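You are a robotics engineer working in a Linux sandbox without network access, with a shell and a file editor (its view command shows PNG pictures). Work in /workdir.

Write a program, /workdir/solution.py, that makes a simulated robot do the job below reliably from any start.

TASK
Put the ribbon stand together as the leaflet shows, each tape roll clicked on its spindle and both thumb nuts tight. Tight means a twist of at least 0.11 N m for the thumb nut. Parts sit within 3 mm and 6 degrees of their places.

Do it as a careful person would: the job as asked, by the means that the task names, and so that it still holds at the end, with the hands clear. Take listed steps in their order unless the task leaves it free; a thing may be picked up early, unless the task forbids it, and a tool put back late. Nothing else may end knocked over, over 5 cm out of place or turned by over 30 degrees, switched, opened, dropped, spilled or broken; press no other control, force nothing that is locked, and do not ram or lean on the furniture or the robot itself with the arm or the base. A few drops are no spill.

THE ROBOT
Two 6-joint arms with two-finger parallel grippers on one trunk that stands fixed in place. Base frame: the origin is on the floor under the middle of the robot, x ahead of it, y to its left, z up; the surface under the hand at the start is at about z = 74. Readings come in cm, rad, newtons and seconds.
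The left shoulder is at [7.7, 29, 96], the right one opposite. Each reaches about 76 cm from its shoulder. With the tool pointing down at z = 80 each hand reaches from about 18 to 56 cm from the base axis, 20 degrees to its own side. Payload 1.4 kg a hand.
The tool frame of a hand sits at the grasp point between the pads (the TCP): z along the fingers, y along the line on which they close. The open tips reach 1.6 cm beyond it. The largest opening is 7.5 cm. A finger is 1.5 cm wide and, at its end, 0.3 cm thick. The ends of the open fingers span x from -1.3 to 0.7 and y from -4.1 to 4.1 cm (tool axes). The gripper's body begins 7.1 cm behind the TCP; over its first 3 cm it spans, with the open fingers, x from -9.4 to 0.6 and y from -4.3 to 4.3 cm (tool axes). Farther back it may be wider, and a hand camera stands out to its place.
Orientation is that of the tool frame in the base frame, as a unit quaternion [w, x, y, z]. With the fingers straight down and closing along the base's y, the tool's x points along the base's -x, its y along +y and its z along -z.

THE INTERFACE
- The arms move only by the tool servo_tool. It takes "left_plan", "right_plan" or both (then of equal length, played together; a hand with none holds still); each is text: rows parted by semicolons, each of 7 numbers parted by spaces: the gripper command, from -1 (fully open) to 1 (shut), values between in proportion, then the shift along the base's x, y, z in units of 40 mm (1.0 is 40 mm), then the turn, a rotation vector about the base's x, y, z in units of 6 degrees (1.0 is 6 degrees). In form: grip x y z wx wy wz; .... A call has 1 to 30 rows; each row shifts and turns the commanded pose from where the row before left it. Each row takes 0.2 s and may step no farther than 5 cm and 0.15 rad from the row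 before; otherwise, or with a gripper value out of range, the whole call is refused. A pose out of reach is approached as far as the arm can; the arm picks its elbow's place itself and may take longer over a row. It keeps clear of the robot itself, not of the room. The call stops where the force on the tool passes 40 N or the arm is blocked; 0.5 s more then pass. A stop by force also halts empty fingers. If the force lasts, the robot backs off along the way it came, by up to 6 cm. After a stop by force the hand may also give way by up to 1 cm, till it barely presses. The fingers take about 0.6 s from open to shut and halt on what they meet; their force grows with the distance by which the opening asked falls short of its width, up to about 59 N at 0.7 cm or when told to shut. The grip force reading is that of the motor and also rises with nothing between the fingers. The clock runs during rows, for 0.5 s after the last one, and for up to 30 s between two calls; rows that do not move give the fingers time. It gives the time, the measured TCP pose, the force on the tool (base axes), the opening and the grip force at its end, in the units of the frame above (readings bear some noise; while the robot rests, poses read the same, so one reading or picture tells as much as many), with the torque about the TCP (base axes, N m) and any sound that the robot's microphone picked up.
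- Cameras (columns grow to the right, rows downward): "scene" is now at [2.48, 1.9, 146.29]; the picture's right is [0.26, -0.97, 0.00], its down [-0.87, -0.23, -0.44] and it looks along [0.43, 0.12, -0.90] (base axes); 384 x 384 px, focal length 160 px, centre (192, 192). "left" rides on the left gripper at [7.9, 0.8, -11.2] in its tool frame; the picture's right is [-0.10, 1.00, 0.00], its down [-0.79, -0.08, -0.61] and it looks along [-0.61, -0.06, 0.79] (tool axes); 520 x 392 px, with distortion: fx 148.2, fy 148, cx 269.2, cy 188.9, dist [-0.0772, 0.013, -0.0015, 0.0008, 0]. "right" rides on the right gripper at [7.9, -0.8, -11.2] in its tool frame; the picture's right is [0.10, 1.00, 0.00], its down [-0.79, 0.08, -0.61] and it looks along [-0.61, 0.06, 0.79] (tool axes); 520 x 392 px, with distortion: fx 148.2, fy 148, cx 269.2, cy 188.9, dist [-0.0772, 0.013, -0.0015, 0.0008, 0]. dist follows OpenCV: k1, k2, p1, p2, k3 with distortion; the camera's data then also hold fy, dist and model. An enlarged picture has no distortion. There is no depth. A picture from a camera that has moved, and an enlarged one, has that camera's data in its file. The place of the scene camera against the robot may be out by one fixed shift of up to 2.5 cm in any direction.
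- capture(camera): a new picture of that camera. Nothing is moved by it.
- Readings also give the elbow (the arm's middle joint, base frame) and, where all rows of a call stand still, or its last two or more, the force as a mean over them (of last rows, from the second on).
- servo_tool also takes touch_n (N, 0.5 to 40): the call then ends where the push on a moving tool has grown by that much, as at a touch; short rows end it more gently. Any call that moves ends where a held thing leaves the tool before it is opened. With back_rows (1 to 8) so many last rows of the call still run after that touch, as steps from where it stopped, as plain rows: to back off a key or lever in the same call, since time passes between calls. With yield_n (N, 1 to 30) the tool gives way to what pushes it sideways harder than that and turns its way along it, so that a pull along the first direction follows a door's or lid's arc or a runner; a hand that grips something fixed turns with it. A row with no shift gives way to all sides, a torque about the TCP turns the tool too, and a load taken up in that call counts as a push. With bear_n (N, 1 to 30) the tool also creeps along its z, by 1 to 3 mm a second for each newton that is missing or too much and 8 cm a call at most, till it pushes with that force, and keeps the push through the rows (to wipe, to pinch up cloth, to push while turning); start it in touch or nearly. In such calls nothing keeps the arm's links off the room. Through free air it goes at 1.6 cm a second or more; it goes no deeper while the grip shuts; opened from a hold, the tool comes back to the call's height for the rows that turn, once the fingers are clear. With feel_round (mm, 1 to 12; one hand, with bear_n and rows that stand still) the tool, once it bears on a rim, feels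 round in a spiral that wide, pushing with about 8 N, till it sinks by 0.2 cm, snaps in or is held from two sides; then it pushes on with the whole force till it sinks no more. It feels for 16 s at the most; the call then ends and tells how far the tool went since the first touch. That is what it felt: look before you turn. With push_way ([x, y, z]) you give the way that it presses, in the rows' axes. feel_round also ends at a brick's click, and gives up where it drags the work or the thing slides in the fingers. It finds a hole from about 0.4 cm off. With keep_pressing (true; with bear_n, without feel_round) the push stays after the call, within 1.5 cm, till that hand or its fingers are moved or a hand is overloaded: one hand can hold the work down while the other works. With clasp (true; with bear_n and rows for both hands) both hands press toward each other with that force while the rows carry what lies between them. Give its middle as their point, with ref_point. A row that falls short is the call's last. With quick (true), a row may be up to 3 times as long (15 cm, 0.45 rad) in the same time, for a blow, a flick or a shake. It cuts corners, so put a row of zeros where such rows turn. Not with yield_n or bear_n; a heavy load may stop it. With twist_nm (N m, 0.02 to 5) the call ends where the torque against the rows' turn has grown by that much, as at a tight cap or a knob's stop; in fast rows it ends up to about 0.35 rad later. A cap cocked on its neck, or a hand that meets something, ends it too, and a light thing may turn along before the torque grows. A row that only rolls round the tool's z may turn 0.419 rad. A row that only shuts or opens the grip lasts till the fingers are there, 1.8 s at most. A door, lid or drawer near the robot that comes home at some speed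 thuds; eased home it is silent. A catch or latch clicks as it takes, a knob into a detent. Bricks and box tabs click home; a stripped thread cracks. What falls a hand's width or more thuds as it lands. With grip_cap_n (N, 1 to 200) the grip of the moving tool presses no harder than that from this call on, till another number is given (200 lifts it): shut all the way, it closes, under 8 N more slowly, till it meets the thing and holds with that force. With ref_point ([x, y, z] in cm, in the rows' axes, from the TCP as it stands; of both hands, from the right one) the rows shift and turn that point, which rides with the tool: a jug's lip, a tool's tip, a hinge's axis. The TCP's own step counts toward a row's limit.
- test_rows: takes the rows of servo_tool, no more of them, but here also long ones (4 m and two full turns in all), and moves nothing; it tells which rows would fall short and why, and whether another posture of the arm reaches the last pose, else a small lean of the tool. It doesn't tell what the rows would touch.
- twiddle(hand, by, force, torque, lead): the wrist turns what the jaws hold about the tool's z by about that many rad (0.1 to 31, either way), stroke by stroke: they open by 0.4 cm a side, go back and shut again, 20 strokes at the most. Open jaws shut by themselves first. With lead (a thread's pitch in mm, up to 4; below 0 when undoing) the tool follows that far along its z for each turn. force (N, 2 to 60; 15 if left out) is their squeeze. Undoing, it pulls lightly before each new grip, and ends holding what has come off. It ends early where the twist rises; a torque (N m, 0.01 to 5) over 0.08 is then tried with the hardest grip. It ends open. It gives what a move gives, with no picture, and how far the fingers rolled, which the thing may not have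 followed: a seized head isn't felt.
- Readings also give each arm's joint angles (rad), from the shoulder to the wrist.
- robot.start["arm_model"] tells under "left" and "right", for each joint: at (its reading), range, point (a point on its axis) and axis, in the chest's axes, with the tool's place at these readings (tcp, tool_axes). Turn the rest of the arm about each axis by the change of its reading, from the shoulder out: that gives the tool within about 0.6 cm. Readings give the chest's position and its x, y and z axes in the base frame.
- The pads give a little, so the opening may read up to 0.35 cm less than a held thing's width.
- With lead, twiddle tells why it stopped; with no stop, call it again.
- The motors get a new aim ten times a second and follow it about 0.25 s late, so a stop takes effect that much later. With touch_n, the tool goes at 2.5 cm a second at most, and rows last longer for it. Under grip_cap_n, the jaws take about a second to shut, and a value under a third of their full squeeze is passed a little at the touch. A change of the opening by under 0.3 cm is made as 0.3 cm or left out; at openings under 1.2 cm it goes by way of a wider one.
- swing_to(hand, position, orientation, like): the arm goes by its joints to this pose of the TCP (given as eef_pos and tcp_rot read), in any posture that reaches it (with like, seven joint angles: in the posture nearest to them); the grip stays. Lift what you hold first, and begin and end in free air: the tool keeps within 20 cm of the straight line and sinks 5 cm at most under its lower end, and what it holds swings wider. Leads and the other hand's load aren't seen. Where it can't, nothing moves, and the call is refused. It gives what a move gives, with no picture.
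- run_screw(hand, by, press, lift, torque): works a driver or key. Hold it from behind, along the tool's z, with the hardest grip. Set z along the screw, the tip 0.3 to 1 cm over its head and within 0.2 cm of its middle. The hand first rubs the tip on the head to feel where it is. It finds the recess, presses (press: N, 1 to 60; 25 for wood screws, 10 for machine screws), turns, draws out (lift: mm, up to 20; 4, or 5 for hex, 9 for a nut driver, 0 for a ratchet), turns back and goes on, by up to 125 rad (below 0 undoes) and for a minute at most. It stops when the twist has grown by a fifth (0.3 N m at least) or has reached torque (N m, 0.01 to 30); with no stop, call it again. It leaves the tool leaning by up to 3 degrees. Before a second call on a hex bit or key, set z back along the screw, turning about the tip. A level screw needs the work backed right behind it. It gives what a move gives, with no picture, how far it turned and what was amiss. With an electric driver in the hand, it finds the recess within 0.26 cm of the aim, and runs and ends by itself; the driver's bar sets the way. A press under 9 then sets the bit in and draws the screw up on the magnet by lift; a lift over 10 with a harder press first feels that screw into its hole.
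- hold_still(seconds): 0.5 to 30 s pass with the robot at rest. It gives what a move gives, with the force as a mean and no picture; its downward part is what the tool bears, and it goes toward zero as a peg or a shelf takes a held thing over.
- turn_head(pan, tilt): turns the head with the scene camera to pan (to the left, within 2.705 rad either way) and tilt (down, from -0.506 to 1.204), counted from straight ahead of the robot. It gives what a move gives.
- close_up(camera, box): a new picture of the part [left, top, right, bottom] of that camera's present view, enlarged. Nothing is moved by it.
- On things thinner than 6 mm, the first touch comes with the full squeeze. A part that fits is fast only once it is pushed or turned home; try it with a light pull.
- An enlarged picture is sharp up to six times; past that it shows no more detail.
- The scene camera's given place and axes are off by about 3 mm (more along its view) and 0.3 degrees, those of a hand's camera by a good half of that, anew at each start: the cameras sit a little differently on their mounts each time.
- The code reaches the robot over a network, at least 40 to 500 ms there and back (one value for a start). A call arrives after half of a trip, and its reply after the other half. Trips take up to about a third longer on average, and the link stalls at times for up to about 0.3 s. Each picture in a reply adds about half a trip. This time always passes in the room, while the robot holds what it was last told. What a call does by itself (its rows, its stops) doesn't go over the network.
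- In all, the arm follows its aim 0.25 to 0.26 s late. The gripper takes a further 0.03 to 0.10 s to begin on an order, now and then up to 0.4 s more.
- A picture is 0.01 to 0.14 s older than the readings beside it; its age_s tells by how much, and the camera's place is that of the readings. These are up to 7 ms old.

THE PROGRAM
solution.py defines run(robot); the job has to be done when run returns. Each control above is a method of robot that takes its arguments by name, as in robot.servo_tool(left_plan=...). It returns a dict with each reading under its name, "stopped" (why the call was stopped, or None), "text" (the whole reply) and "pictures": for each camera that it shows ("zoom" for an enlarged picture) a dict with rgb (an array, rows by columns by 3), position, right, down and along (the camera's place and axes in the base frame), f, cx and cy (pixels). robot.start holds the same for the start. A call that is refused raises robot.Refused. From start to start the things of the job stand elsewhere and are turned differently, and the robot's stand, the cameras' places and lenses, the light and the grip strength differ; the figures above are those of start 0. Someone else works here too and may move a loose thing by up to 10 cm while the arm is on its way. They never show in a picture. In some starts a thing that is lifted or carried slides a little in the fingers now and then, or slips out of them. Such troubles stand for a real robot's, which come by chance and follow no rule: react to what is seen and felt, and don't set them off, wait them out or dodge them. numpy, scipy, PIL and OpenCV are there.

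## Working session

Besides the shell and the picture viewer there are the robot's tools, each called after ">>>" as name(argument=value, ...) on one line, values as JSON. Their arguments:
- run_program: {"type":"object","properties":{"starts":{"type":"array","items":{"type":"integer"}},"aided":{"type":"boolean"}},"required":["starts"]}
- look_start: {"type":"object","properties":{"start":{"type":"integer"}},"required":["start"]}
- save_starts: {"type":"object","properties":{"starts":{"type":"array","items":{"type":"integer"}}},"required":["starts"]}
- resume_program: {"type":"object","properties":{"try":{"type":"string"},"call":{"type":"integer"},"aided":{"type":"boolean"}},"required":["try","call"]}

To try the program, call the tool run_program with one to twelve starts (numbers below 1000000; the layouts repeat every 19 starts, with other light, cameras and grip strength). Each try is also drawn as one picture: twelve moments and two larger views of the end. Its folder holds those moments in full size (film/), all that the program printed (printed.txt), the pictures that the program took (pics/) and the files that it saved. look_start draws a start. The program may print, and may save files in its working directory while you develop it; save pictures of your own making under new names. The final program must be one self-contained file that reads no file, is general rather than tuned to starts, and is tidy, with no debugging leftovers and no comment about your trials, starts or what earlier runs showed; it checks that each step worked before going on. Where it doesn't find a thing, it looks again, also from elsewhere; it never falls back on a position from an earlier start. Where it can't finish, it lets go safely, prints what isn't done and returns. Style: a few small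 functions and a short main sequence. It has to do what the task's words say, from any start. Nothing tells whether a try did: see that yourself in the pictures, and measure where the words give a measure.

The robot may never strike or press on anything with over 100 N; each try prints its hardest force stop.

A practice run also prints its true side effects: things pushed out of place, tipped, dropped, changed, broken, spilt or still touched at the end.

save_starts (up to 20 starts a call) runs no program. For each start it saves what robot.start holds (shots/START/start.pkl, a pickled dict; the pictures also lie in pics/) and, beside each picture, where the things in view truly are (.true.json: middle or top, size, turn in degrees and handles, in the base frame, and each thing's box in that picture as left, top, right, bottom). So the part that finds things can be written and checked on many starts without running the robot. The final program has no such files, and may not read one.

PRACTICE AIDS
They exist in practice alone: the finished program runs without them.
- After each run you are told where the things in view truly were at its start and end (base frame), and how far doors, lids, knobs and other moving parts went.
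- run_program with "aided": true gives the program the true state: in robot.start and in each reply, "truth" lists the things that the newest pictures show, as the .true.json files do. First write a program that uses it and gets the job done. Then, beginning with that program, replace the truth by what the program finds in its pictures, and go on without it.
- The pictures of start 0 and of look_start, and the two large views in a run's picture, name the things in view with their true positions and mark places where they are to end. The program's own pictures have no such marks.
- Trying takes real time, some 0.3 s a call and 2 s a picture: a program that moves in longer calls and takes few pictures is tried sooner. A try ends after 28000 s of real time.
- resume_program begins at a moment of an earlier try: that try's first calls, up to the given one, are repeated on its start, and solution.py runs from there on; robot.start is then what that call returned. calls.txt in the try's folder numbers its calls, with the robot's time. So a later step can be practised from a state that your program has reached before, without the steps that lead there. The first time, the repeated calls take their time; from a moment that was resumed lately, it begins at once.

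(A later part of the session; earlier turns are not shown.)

```bash
cd /workdir && cat dev/src/3_robot.py dev/src/4_survey.py
```

```text
# ---------------------------------------------------------------- the robot

LINKS = (((6, -30, 96), Z), ((2, 0, 0), Y), ((0, 0, 26.4), Y), ((-6, 0, 24.5), Y), ((0, 0, 7.4), X), ((0, 0, 0), Y))
TOOL = shift(4.4, 16.63, 0) @ turn(X, -90)
LIMITS = np.array([(-147, -87, 25, -88, 2, -118), (171, 118, 174, 88, 177, 118)])
FINGER = Prism([(0.75, 1.65), (-0.5, 1.65), (-8.4, -7), (0.75, -7)], -0.6, 0.6, UPRIGHT)
WIDE_OPEN = 7.5
SLACK = np.array([1.0, 1.0, 20, 2.5, 2.5, 2.5])
AT_EASE = np.repeat((-0.3, -0.75), 3), (0.3, 0.3, 6, 0.75, 0.75, 0.75)


class Link:
    """The line to the robot, with its latest readings."""

    def __init__(self, robot):
        self.robot, self.readings, self.snaps = robot, dict(robot.start), 0

    def call(self, name, **arguments):
        reply = getattr(self.robot, name)(**arguments)
        self.readings.update(reply)
        self.snaps += "snap" in str(reply.get("heard"))
        return reply

    def zoom(self, camera, eye, point, radius):
        """An enlarged picture of the ball round a point, from a camera that stands at the pose eye."""
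        lens, local = self.robot.start["pictures"][camera], inv(eye) @ np.r_[point, 1]
        scale, size = lens["f"] / max(local[2], 1), np.array(lens["rgb"].shape[1::-1])
        half = np.clip(scale * radius, 32, size.min() / 2) * size / size.min()
        middle = np.clip((lens["cx"], lens["cy"]) + scale * local[:2], half, size - half)
        box = [int(value) for value in (*(middle - half), *(middle + half))]
        return self.call("close_up", camera=camera, box=box)["pictures"]["zoom"]


class Arm:
    """One arm. Its poses are true ones: the readings, corrected by the measured joint offsets and camera mount."""

    def __init__(self, link, side):
        self.link, self.side, self.opening = link, side, WIDE_OPEN
        self.mirror = np.diag([1, -1 if side == "left" else 1, 1, 1])
        self.offsets, self.mount, self.load, self.hold = np.zeros(6), np.eye(4), None, np.eye(4)
        self.command = self.read_pose()
        self.eye = inv(self.command) @ camera_pose(link.robot.start["pictures"][side])

    def reading(self, name):
        return np.array(self.link.readings[f"{self.side}_{name}"], float)

    def read_joints(self):
        return np.degrees(np.delete(self.reading("joint angles"), 2))

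    def read_pose(self):
        pose = shift(*self.reading("eef_pos"))
        pose[:3, :3] = Rotation.from_quat(np.roll(self.reading("tcp_rot"), -1)).as_matrix()
        return pose

    def joints(self):
        return self.read_joints() + self.offsets

    def correction(self, read_joints):
        return self.forward(read_joints + self.offsets) @ inv(self.forward(read_joints))

    def pose(self):
        return self.correction(self.read_joints()) @ self.read_pose()

    def lead(self):
        """How far the commanded pose is ahead of the tool. The arm is soft and pushes in proportion."""
        return between(self.read_pose(), self.command)

    def forward(self, joints, links=6, end=TOOL):
        pose = np.eye(4)
        for k, (place, axis) in enumerate(LINKS[:links]):
            pose = pose @ shift(*place) @ turn(axis, joints[..., k])
        return self.mirror @ pose @ end @ self.mirror

    def inverse(self, pose):
        """The joint angles for this pose of the tool. Beyond its reach the arm points that way, nearly straight."""
        wrist = shift(-6, 30, -96) @ self.mirror @ pose @ self.mirror @ inv(TOOL)
        pan = np.arctan2(wrist[..., 1, 3], wrist[..., 0, 3])
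        wrist = turn(Z, -np.degrees(pan)) @ wrist
        slope = np.arctan2(wrist[..., 0, 1], wrist[..., 2, 1]) % (2 * np.pi)
        out, up = wrist[..., 0, 3] - 2 - 7.4 * np.sin(slope), wrist[..., 2, 3] - 7.4 * np.cos(slope)
        upper, fore = 26.4, np.hypot(6, 24.5)
        bend = np.arccos(np.clip((out ** 2 + up ** 2 - upper ** 2 - fore ** 2) / (2 * upper * fore), -1, 0.983))
        shoulder = np.arctan2(out, up) - np.arctan2(fore * np.sin(bend), upper + fore * np.cos(bend))
        elbow = bend + np.arctan2(6, 24.5)
        swing, roll = np.arccos(np.clip(wrist[..., 1, 1], -1, 1)), np.arctan2(wrist[..., 1, 0], -wrist[..., 1, 2])
        return np.degrees(np.stack([pan, shoulder, elbow, slope - shoulder - elbow, swing, roll], -1))

    def camera(self):
        return self.pose() @ self.eye @ self.mount

    def look(self, point, radius):
        picture = self.link.zoom(self.side, self.camera(), point, radius)
        fingers = [(FINGER, self.pose() @ shift(y=side * (self.reading("grip_width") / 2 + 0.55))) for side in (-1, 1)]
        return View(picture, self.correction(self.read_joints()) @ camera_pose(picture) @ self.mount, fingers)

    def play(self, steps, **options):
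        """Plays steps of shift and rotation vector. Gives the last reply."""
        grip = 1 - 2 * self.opening / WIDE_OPEN
        rows = [" ".join(f"{value:.5f}" for value in (grip, *step[:3] / 4, *step[3:] / 6)) for step in steps]
        for first in range(0, len(rows), 30):
            reply = self.link.call("servo_tool", **{f"{self.side}_plan": ";".join(rows[first:first + 30])}, **options)
            self.command = self.read_pose() if reply["stopped"] else reduce(stepped, steps[first:first + 30], self.command)
            if reply["stopped"]:
                break
        return reply

    def glide(self, joints, pace=1.0):
        """Goes through free air to these joint angles."""
        start, end = self.read_joints(), np.clip(joints - self.offsets, LIMITS[0] - (0, 0, 5, 0, 0, 0), LIMITS[1])
        for count in range(1, 200):
            shares = np.linspace(0, 1, count + 1)[:, None]
            poses = self.forward(start + (end - start) * (shares - 0.07 * np.sin(2 * np.pi * shares)))
            steps = np.array([between(a, b) for a, b in zip(poses, poses[1:])])
            if (norm(steps.reshape(-1, 2, 3), axis=2) < np.array([4.5, 8.4]) * pace).all():
                break
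        if self.play(steps)["stopped"]:
            raise Failed(f"the {self.side} arm was stopped on its way")
        self.command = self.read_pose()

    def rise(self, height, pace=0.4):
        self.glide(self.inverse(shift(z=height) @ self.pose()), pace)

    def nudge(self, step, **options):
        """Moves by a short shift and rotation vector. Gives the reply."""
        step = (np.reshape(step, (2, 3)) @ self.correction(self.read_joints())[:3, :3]).ravel()
        count = int(max(norm(step[:3]) / 1.5, norm(step[3:]) / 4)) + 1
        return self.play([step / count] * count, **options)

    def steer(self, error):
        """A step that works off this error against the joints' friction, but never pushes hard sideways."""
        lead = self.lead()
        return np.clip(lead + 0.75 * error + 0.05 * np.sign(error) * (abs(error) > 0.07), -SLACK, SLACK) - lead

    def relax(self):
        """Stops pushing on what the tool touches."""
        excess = self.lead() - np.clip(self.lead(), *AT_EASE)
        if norm(excess) > 0.15:
            self.nudge(-excess)

    def settle(self, goal, tolerance):
        """Brings the tool to a nearby pose in free air."""
        for _ in range(6):
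            error = between(self.pose(), goal)
            if norm(error / (1, 1, 3, 8, 8, 8)) < tolerance:
                break
            self.nudge(self.steer(error))

    def lower(self, goal, stride, tolerance=np.inf, push=1.5):
        """Goes down to the goal, or till the tool trails its command by push. Gives the height left above the goal."""
        free, waits = max(self.lead()[Z], 0), 0
        for _ in range(24):
            error, behind = between(self.pose(), goal), free - self.lead()[Z]
            if error[Z] > -0.1 or behind > push:
                break
            waits = waits + 1 if waits < 3 and norm(error[:2]) > tolerance else 0
            step = self.steer(error)
            step[Z] = -0.02 if waits else max(error[Z] - 0.5 * max(behind - 0.5, 0), -stride)
            if self.nudge(step)["stopped"]:
                return -error[Z]
        if behind > 0.8:
            self.relax()
        return -error[Z]

    def wiggle(self, radius):
        """Presses down lightly and feels round in a spiral."""
        angles = np.linspace(0, 8 * np.pi, 26)
        radii = radius * np.minimum(0.45 + angles / 30, (8 * np.pi - angles) / 4)
        path = np.c_[radii * np.cos(angles), radii * np.sin(angles), np.full(26, -0.5), np.zeros((26, 3))]
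        self.play(np.diff(path, axis=0, prepend=0))

    def grip(self, opening, **options):
        """Moves the fingers. Gives the width they stop at."""
        self.opening = min(opening, WIDE_OPEN)
        self.play(np.zeros((1, 6)), **options)
        return float(self.reading("grip_width"))


# ---------------------------------------------------------------- finding things on the table

CELL = 1 / 3
GRID = np.stack(np.meshgrid(np.arange(10, 90, CELL), np.arange(-55, 65, CELL), TABLE + 2, indexing="ij"), -1)[:, :, 0]
HUES = {"blue": (221, 10), "wood": (30, 8), "yellow": (46, 8), "pink": (336, 12), "purple": (267, 15), "teal": (185, 15),
        "red": (2, 11), "green": (128, 25)}


def cells(points):
    return np.clip(np.rint((points[..., :2] - GRID[0, 0, :2]) / CELL), 0, np.array(GRID.shape[:2]) - 1).astype(np.int32)


def covered(points):
    """The cells of the grid that lie among these points, seen from above."""
    return cv2.fillConvexPoly(np.zeros(GRID.shape[:2], np.uint8), cv2.convexHull(cells(points)[:, ::-1].copy()), 1) > 0


def depth(mask):
    """How far each cell lies inside the mask."""
    return CELL * cv2.distanceTransform(np.uint8(mask), cv2.DIST_L2, 5)


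def grown(mask, by):
    return depth(~mask) <= by


def on_table(part, pose, sideways, about):
    """A source of doubt for a part that may have slid and turned where it stands."""
    if part.kind in ("roll", "reel", "spindle", "spool", "ring", "nut") and abs(pose[Z, Z]) > 0.9:
        about = 15 if part.kind == "nut" else 0
    return shift(*pose[:3, 3]), (sideways, sideways, 0, 0, 0, about)


class Survey:
    """The table as seen from above, pieced together from the pictures of one camera."""

    def __init__(self, views):
        self.views, self.taken, image = views, np.zeros(GRID.shape[:2], bool), np.zeros(GRID.shape, np.float32)
        for view in views:
            pixels = view.pixels(GRID)
            image = np.where(view.shows(pixels, 1)[..., None], sample(view.rgb, pixels), image)
        near = image[(abs(GRID[..., :2] - (42, 15)) < 24).all(-1)]
        grey = np.median(near[(np.ptp(near, axis=1) < 0.3 * near.max(1)) & (near.max(1) > 0.7 * np.percentile(near, 85))], 0)
        self.hue, self.saturation, self.value = cv2.split(cv2.cvtColor(image / grey, cv2.COLOR_RGB2HSV))
        self.bare = (self.saturation < 0.25) & (self.value > 0.55)

    def coloured(self, colour):
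        hue, tolerance = HUES[colour]
        return (abs((self.hue - hue + 180) % 360 - 180) < tolerance) & (self.saturation > 0.3) & (self.value > 0.25)

    def shadow(self, part, pose):
        """The cells where the part shows if it stands at this pose."""
        eye, points = self.views[0].pose[:3, 3], moved(pose, part.cloud())
        return covered(eye + (points - eye) * (GRID[0, 0, Z] - eye[Z]) / (points[:, Z:] - eye[Z]))

    def claim(self, part):
        self.taken |= grown(self.shadow(part, part.pose), 0.5)

    def matches(self, part, mask, attitudes):
        """For each attitude of the part, where its outline best matches the mask, and how well."""
        middle = GRID[len(GRID) // 2, GRID.shape[1] // 2] * (1, 1, 0)
        for attitude in attitudes:
            points = moved(attitude, part.cloud())
            reach = int((abs(points[:, :2]).max() + 2.5) / CELL)
            window = tuple(slice(centre - reach, centre + reach + 1) for centre in cells(middle))
            apart = depth(~covered(points + middle)[window])
            inside, round_it = (np.float32(zone / zone.sum()) for zone in (apart == 0, (apart > 0.9) & (apart < 2.2)))
            score = cv2.filter2D(np.float32(mask), -1, inside - round_it) + \
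                cv2.filter2D(np.float32(self.bare | self.taken) - 1, -1, 0.5 * round_it)
            yield score.max(), shift(*GRID.reshape(-1, 3)[score.argmax(), :2]) @ attitude

    def check(self, part, pose, slack=0.15):
        """Fits the part near this pose. Gives its pose and the share of its edges that were found."""
        spread = doubt(pose, (self.views[0].pose, (slack,) * 3 + (0.1,) * 3), on_table(part, pose, 0.7, 8))
        measured, share = fit(self.views[1:] or self.views, part, pose, spread)
        return levelled(pose, measured), share

    def find(self, part, attitudes, slack=0.15):
        """Looks for the part by its colour and checks it by its edges. Gives its pose or None."""
        mask, found = self.coloured(part.colour) & ~self.taken, [(1.1, None)]
        for _ in range(3):
            best = sorted(self.matches(part, mask, attitudes), key=lambda match: -match[0])[:4]
            for score, pose in best:
                pose, share = self.check(part, pose, slack)
                found.append((share + score if score > 0.15 else 0, pose))
            if max(quality for quality, _ in found) > 1.3:
                break
            mask &= ~grown(self.shadow(part, best[0][1]), 1)
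        self.quality = np.round([q for q, _ in found[1:]], 2), round(float(score), 2)  #DEV
        return max(found, key=lambda entry: entry[0])[1]

    def foreign(self):
        """The cells that show coloured things or printed paper which are no part of the job."""
        others = ~grown(self.taken, 1) & (GRID[..., X] > 21)
        printed = grown((cv2.morphologyEx(self.value, cv2.MORPH_GRADIENT, np.ones((3, 3))) > 0.4) & others, 2.5) & (self.value > 1.2)
        odd = (printed | (self.saturation > 0.33) & (self.value > 0.4) & ~self.coloured("wood")) & others
        return grown(depth(grown(odd, 2)) > 4.5, 2.5)

    def strangers(self):
        """Points on the foreign things, which are taken to rise steeply from their outlines."""
        odd = self.foreign()
        return np.dstack([GRID[..., :2], TABLE + np.minimum(2 + 2 * depth(odd), 28)])[::2, ::2][odd[::2, ::2]]

    def table_top(self):
        """The cells where a thing can be put down once the parts are out of the way."""
        top = depth(grown(depth(self.bare | self.taken) > 0.7, 1.2)) > 2.2
        return top & ~grown(self.foreign(), 1.5)
```

```bash
cd /workdir && cat dev/src/5_plan.py dev/src/6_cell.py
```

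```text
# ---------------------------------------------------------------- choosing grips and ways

Handling = namedtuple("Handling", "width grips turns rests")
Place = namedtuple("Place", "host pose entry leeway")
PITCHES = (0, 10, 20, 30, 38, 45, 50, 54, -12, -24)
ROUND, ONE_WAY = turn(Z, np.arange(0, 360, 15)), np.eye(4)[None]
HOVER = 4.0


def grips(points, yaws=(0,), pitches=PITCHES):
    """Poses of the tool in a part's frame that have the middle of the pads at these points."""
    return np.array([shift(*point) @ turn(Z, yaw) @ pointing_down(pitch) @ shift(-0.1, 0, -1.0)
                     for point in points for yaw in yaws for pitch in pitches])


HANDLING = {
    "base": Handling(1.0, grips([(POSTS[0], ROW, 4.6)], (90, -90), PITCHES[:5]), ONE_WAY, [np.eye(4)]),
    "tray": Handling(0.0, None, ONE_WAY, [np.eye(4)]),
    "cheek": Handling(1.0, grips([(0.3, 0, 2.5)], (0, 180)), ONE_WAY, [shift(z=1.2)]),
    "bar": Handling(0.6, grips([(-1.8, 0, 2.4), (1.8, 0, 2.4)]), ROUND[::12], [np.eye(4)]),
    "roll": Handling(5.8, grips([(0, 0, 1.15)]), ROUND, [np.eye(4)]),
    "reel": Handling(5.8, grips([(0, 0, 0.95)], pitches=(45, 50, 65, 78, 90, 102, 115, -60, -70, -80, -90, -102, -115)), ROUND,
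                     [shift(z=2.9) @ turn(Y, 90) @ shift(z=-0.95)]),
    "spool": Handling(5.7, grips([(0, 0, 1.3)]), ROUND, [np.eye(4)]),
    "ring": Handling(4.0, grips([(0, 0, 0.75)]), ROUND, [np.eye(4)]),
    "nut": Handling(2.9, grips([(0, 0, 1.05)]), ROUND, [np.eye(4)]),
}


def opening_for(part):
    return min(HANDLING[part.kind].width + 1.8, WIDE_OPEN)


def hand_balls(arm, opening):
    """Balls that cover the camera, its line of sight, the gripper's body and the fingers: middles in the tool frame, radii."""
    balls = [(8.1, arm.eye[Y, 3], -11.4, 1.8), (4, 0, -12.5, 1.2), (6.3, 0, -8.3, 0.3), (5, 0, -6, 0.1), (-4.4, 0, -13, 3.3)]
    balls += [(x, y, -8.6, 2.2) for x in (-7.6, -4.4, -1.2) for y in (-2.7, 0, 2.7)]
    for share in (0, 0.05, 0.11, 0.18, 0.26, 0.36, 0.48, 0.62, 0.8, 1):
        z, radius = 1.4 - 8 * share, 0.2 + share
        balls += [(x, side * (opening / 2 + radius), z, radius) for side in (-1, 1)
                  for x in (0.7 - radius, 1.06 * z - 2.2 + 1.4 * radius)]
    return np.array(balls)


def room(arm, joints, balls, obstacles, floor=TABLE):
    """How far the hand and the wrist stay from the obstacles, the floor and the guard zone round the robot's plate."""
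    wrist = moved(arm.forward(joints, 4, shift(z=7.4)), np.array([(0, 0, 0), (-6.5, 0, 0), (0, 0, -7.4)]))
    points = np.concatenate([moved(arm.forward(joints), balls[:, :3]), wrist], -2)
    distances = np.minimum(obstacles.query(points, distance_upper_bound=7)[0], points[..., Z] - floor)
    as_read = moved(arm.forward(joints - arm.offsets), balls[4:, :3])
    guard = norm((as_read[..., ::2] - PLATE_POINTS[-1, ::2]).clip(0), axis=-1) - balls[4:, 3] - 0.8
    return np.minimum((distances - np.r_[balls[:, 3], 4.0, 4.5, 4.5]).min(-1), guard.min(-1))


def reach(arm, tools):
    """From 0 for poses of the tool at or beyond a joint's limit to 1 for those well within all."""
    joints = arm.inverse(tools)
    return np.sqrt(np.clip((np.minimum(joints - LIMITS[0], LIMITS[1] - joints).min(-1) - 2) / 14, 0, 1))


def rate(arm, part, tools, lift, obstacles=None):
    """From 0 to 1, how well the arm can hold the part with the tool at these poses, and lift it from there."""
    ratings = np.where(tools[..., Z, Z] < -0.57, 1 - 1.5 * (1 + tools[..., Z, Z]), 0)
    for height in (0, lift):
        ratings[ratings > 0] *= np.sqrt(reach(arm, shift(z=height) @ tools[ratings > 0]))
    if obstacles:
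        joints = arm.inverse(shift(z=0.4) @ tools[ratings > 0])
        ratings[ratings > 0] *= np.sqrt(np.clip(room(arm, joints, hand_balls(arm, opening_for(part)), obstacles) - 0.25, 0, 1.2) / 1.2)
    return ratings


def rate_grips(cell, part, poses, lift, obstacles=None, usable=True):
    """The rating for each pose of the part, each arm and each usable grip, at the best of the part's like turns."""
    _, all_grips, turns, _ = HANDLING[part.kind]
    ratings = np.zeros((len(poses), 2, len(all_grips)))
    for k, (arm, some) in enumerate(zip(cell.arms, np.broadcast_to(usable, ratings.shape[1:]))):
        tools = poses[:, None, None] @ turns[:, None] @ all_grips[some]
        ratings[:, k, some] = rate(arm, part, tools, lift, obstacles).max(1)
    return ratings


def best_turn(cell, arm, part, pose, grip, lift):
    """Of the poses that are the same as this one for the part, the one that suits this grip best."""
    poses = pose @ HANDLING[part.kind].turns
    for height in (0, 0.5, 1.0):
        ratings = rate(arm, part, shift(z=height) @ poses @ grip, lift, cell.obstacles(part))
        if ratings.max() > 0:
            return poses[np.argmax(cell.varied(ratings))]
    raise Failed(f"the {arm.side} hand can't get there with the {part.name}")


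def spots(cell, part, count, keep_out=False):
    """Some poses in which the part could stand on the table, clear of all else."""
    free = cell.table & ~grown(cell.footprints(part) | keep_out, 1.5) & (GRID[..., X] > 24) & (abs(GRID[..., Y] - 5) < 45)
    poses = shift(*cell.random.choice(GRID[free], 8 * count)[:, :2].T, TABLE) @ \
        turn(Z, cell.random.uniform(0, 360, 8 * count)) @ HANDLING[part.kind].rests[0]
    inside = free[tuple(np.moveaxis(cells(moved(poses, thinned(part.cloud(), 1.5))), -1, 0))].all(1)
    return poses[inside][:count]


def route(cell, part, goal, entry, keep_out=None):
    """Chooses an arm and a grip, and a spot for a change of grip if no one grip serves from here to the goal."""
    obstacles, spot = cell.obstacles(part), None
    here = cell.varied(rate_grips(cell, part, part.pose[None], 3, obstacles)[0])
    there = rate_grips(cell, part, goal[None], entry + 1, obstacles)[0]
    ratings = here * there
    if ratings.max() < 0.12 or keep_out is not None:
        poses = spots(cell, part, 400, False if keep_out is None else keep_out)
        first = here * rate_grips(cell, part, poses, 3, obstacles, here > 0.5 * here.max())
        order = np.argsort(-first.max((1, 2)))[:150]
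        poses, first = poses[order], first[order]
        second = (there * rate_grips(cell, part, poses, 3, obstacles, there > 0.5 * there.max())).max((1, 2))
        worth = first.max((1, 2)) * (second + 0.001)
        if len(poses) and (keep_out is not None or 0.7 * worth.max() > ratings.max()):
            spot, ratings = poses[worth.argmax()], first[worth.argmax()]
    if ratings.max() == 0:
        raise Failed(f"no hand can get at the {part.name}")
    arm, grip = np.unravel_index(ratings.argmax(), ratings.shape)
    cell.note = here.max(), there.max(), ratings.max(), None if spot is None else second[worth.argmax()]  #DEV
    return cell.arms[arm], HANDLING[part.kind].grips[grip], spot


def travel(cell, arm, goal):
    """Takes the tool to the goal: up as far as needed, across, and down."""
    for other in cell.arms:
        if other is not arm:
            park(cell, other)
    cross(cell, arm, goal)


def park(cell, arm):
    goal = shift(22, 50 if arm.side == "left" else -50, 100) @ pointing_down()
    if norm(between(arm.pose(), goal)[:3]) > 5:
        cross(cell, arm, goal)


def cross(cell, arm, goal):
    balls, obstacles, ways = hand_balls(arm, arm.opening if not arm.load else opening_for(arm.load)), cell.obstacles(arm.load), []
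    if arm.load:
        balls = np.vstack([balls, [(*point, 0.3) for point in moved(arm.hold, thinned(arm.load.cloud(), 1.2))]])
    for level in np.arange(TABLE + 6, TABLE + 30, 1.5):
        ends = [arm.inverse(shift(z=max(level - pose[Z, 3], 0)) @ pose) for pose in (arm.pose(), goal)]
        ways.append((min(room(arm, np.linspace(*ends, 40), balls, obstacles, TABLE + 1.5).min(), 1.6) - 0.02 * level, ends))
    for joints in (*max(ways, key=lambda way: way[0])[1], arm.inverse(goal)):
        if abs(joints - arm.joints()).max() > 1.5:
            arm.glide(joints)


# ---------------------------------------------------------------- what the robot knows of the table

PLATE_POINTS = np.mgrid[4:16.1:1.0, -60:60:0.7, 79.3:85.4:1.0].reshape(3, -1).T
ANY_HEADING = shift(z=TABLE) @ turn(Z, np.arange(0, 360, 8))


class Cell:
    """The arms, the parts of the job, and the room that they have."""

    def __init__(self, robot):
        self.link, self.random, self.variety = Link(robot), np.random.default_rng(0), 0.0
        self.arms = [Arm(self.link, side) for side in ("left", "right")]
        self.head_error, self.fixed, self.table = np.eye(4), PLATE_POINTS, None
        self.base, self.tray = Part("base", "base", "blue"), Part("tray", "tray", "wood")
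        self.cheeks = self.in_tray("cheek", "yellow", [shift(x, 8.25, TRAY_TOP) @ turn(Z, 90) for x in (-5.3, -1.1, 3.1)])
        self.bar, = self.in_tray("bar", "black", [shift(-0.1, -1.25, 1.0)])
        self.spindles = self.in_tray("spindle", "white", [shift(x, -6.05, TRAY_TOP) for x in (-4.15, 3.35)])
        self.rings = self.in_tray("ring", "black", [shift(x, -12.05, 2.6) for x in (-4.15, 3.35)])
        self.rolls = [Part(f"{colour} roll", "roll", colour) for colour in ("red", "green")]
        self.spools = [Part(f"{name} spool", "spool", name.replace("gold", "yellow")) for name in ("pink", "gold", "purple", "teal")]
        self.nuts = [Part(f"nut {number}", "nut", "red") for number in (1, 2)]

    def in_tray(self, kind, colour, poses):
        parts = [Part(f"{kind} {number + 1}", kind, colour) for number in range(len(poses))]
        for part, pose in zip(parts, poses):
            part.pose = pose
            part.ride_on(self.tray)
        return parts

    def on_table(self):
        """The parts that ride on no other."""
        parts = [self.base, self.tray, *self.rolls, *self.spools, *self.nuts, *self.cheeks, self.bar, *self.rings]
        return [part for part in parts if not part.host]

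    def clouds(self, but):
        parts = [part for top in self.on_table() if top.found for part in (top, *top.riders)]
        return [moved(part.pose, CLOUDS[part.kind]) for part in parts if part is not but]

    def obstacles(self, but):
        return cKDTree(np.vstack([self.fixed, *self.clouds(but)]))

    def footprints(self, but):
        return np.any([covered(cloud) for cloud in self.clouds(but)], 0)

    def varied(self, ratings):
        """The ratings, jumbled after a failure so that the next try goes another way."""
        return ratings * self.random.uniform(1 - self.variety, 1, ratings.shape)

    def survey(self):
        for arm in self.arms:
            park(self, arm)
        whole = self.link.call("capture", camera="scene")["pictures"]["scene"]
        tiles = [self.link.zoom("scene", camera_pose(whole), (x, y, TABLE), 19) for x in (30, 60) for y in (-20, 8, 36)]
        return Survey([View(picture, self.head_error @ camera_pose(picture)) for picture in (whole, *tiles)])


def viewpoints(cell, arm, count):
    """Unlike postures from which the hand's camera has the base in full view."""
    low, high = (25, -25, 89, -70, -5), (55, 35, 96, 70, 35)
    x, y, z, yaw, pitch = cell.random.uniform(low, high, (4000, 5)).T
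    tools = shift(x, y, z) @ turn(Z, yaw + (-30 if arm.side == "left" else 30)) @ pointing_down(pitch)
    across, down, ahead, _ = (inv(tools @ arm.eye) @ cell.base.pose[:, 3]).T
    tools = tools[(abs(across) < 0.55 * ahead) & (abs(down / ahead + 0.4) < 0.25) & (ahead < 36) & (reach(arm, tools) > 0.6)]
    tools = tools[room(arm, arm.inverse(tools), hand_balls(arm, WIDE_OPEN), cell.obstacles(None)) > 2.9]
    joints, chosen = arm.inverse(tools) * (2, 1, 1, 1, 1, 0.4), [0]
    for _ in range(count):
        chosen.append(norm(joints[:, None] - joints[chosen], axis=2).min(1).argmax())
    return [tools[k] for k in sorted(chosen[1:], key=lambda k: joints[k, 5])]


def adjust(cell, sightings):
    """Finds the base's pose and the arms' joint offsets and camera mounts that best explain the sightings of the base."""
    start = cell.base.pose

    def misses(values):
        cell.base.pose = start @ shift(*values[:2]) @ turn(Z, values[2])
        for arm, own in zip(cell.arms, values[3:].reshape(2, 12)):
            arm.offsets, arm.mount = own[:6], screw(own[6:])
        errors = [between(cell.base.pose, arm.correction(joints) @ camera @ arm.mount @ seen) for arm, joints, camera, seen in sightings]
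        return np.r_[np.ravel(np.divide(errors, np.repeat((0.12, 0.3), 3))), values / np.r_[2, 2, 2, np.tile([1.5] * 6 + [0.18] * 6, 2)]]

    return misses(least_squares(misses, np.zeros(27), loss="soft_l1").x)[:-27].reshape(-1, 6)


def calibrate(cell):
    """Measures the errors of both arms and of the head's camera by looking at the base."""
    cell.link.call("turn_head", pan=0.05, tilt=1.1)
    survey, base, sightings = cell.survey(), cell.base, []
    pose = survey.find(base, ANY_HEADING, slack=1.2)
    if pose is None:
        raise Failed("the base was not found")
    from_head, _ = fit(survey.views[1:], base, pose, doubt(pose, (survey.views[0].pose, (1.5, 1.5, 1.5, 0, 0, 0)), on_table(base, pose, 0, 1)))
    base.pose, base.found = pose, True
    survey.claim(base)
    cell.fixed = np.vstack([PLATE_POINTS, survey.strangers()])
    for arm in cell.arms:
        for number, tool in enumerate(viewpoints(cell, arm, 5)):
            travel(cell, arm, tool)
            view, wide = arm.look(base.pose[:3, 3], 17), 1.0 if number < 2 else 0.5
            spread = doubt(base.pose, (view.pose, wide * np.repeat((1.5, 3.0), 3)))
            measured, share = fit([view], base, base.pose, spread)
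            if share > 0.5:
                sightings.append((arm, arm.read_joints(), inv(arm.correction(arm.read_joints())) @ view.pose @ inv(arm.mount),
                                  inv(view.pose) @ measured))
                errors = adjust(cell, sightings)
        if sum(sighting[0] is arm for sighting in sightings) < 3 or np.median(abs(errors)) > 1.5:
            raise Failed(f"the {arm.side} hand's views of the base don't agree")
    cell.head_error = base.pose @ inv(from_head) @ cell.head_error
    cell.note = errors  #DEV


def take_stock(cell):
    """Checks where all the parts on the table are, and looks for those that are not where they were."""
    survey, missing = cell.survey(), []
    for part in cell.on_table():
        pose, share = survey.check(part, part.pose) if part.found else (None, 0)
        part.found = share > 0.55
        if part.found:
            part.move_to(pose)
            survey.claim(part)
    for part in cell.on_table():
        if not part.found and not search(survey, part):
            missing.append(part)
    if cell.table is None:
        cell.table, cell.fixed = survey.table_top(), np.vstack([PLATE_POINTS, survey.strangers()])
    for x, y in [(x, y) for x in (27, 42) for y in (-5, 25)]:
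        if missing:
            arm = cell.arms[0 if y > 0 else 1]
            travel(cell, arm, shift(x, y, 94) @ pointing_down(-10))
            survey = Survey([arm.look(moved(arm.pose(), np.array([[5, 0, 18]]))[0], 30)])
            for part in cell.on_table():
                if part.found:
                    survey.claim(part)
            missing = [part for part in missing if not search(survey, part)]
    return missing


def search(survey, part):
    rests = HANDLING[part.kind].rests
    flat = [len(HANDLING[part.kind].turns) > 2 and abs(rest[Z, Z]) > 0.9 for rest in rests]
    pose = survey.find(part, [heading @ rest for rest, same in zip(rests, flat) for heading in ANY_HEADING[:1 if same else None]])
    if pose is not None:
        part.move_to(pose)
        part.found = True
        survey.claim(part)
    return part.found
```

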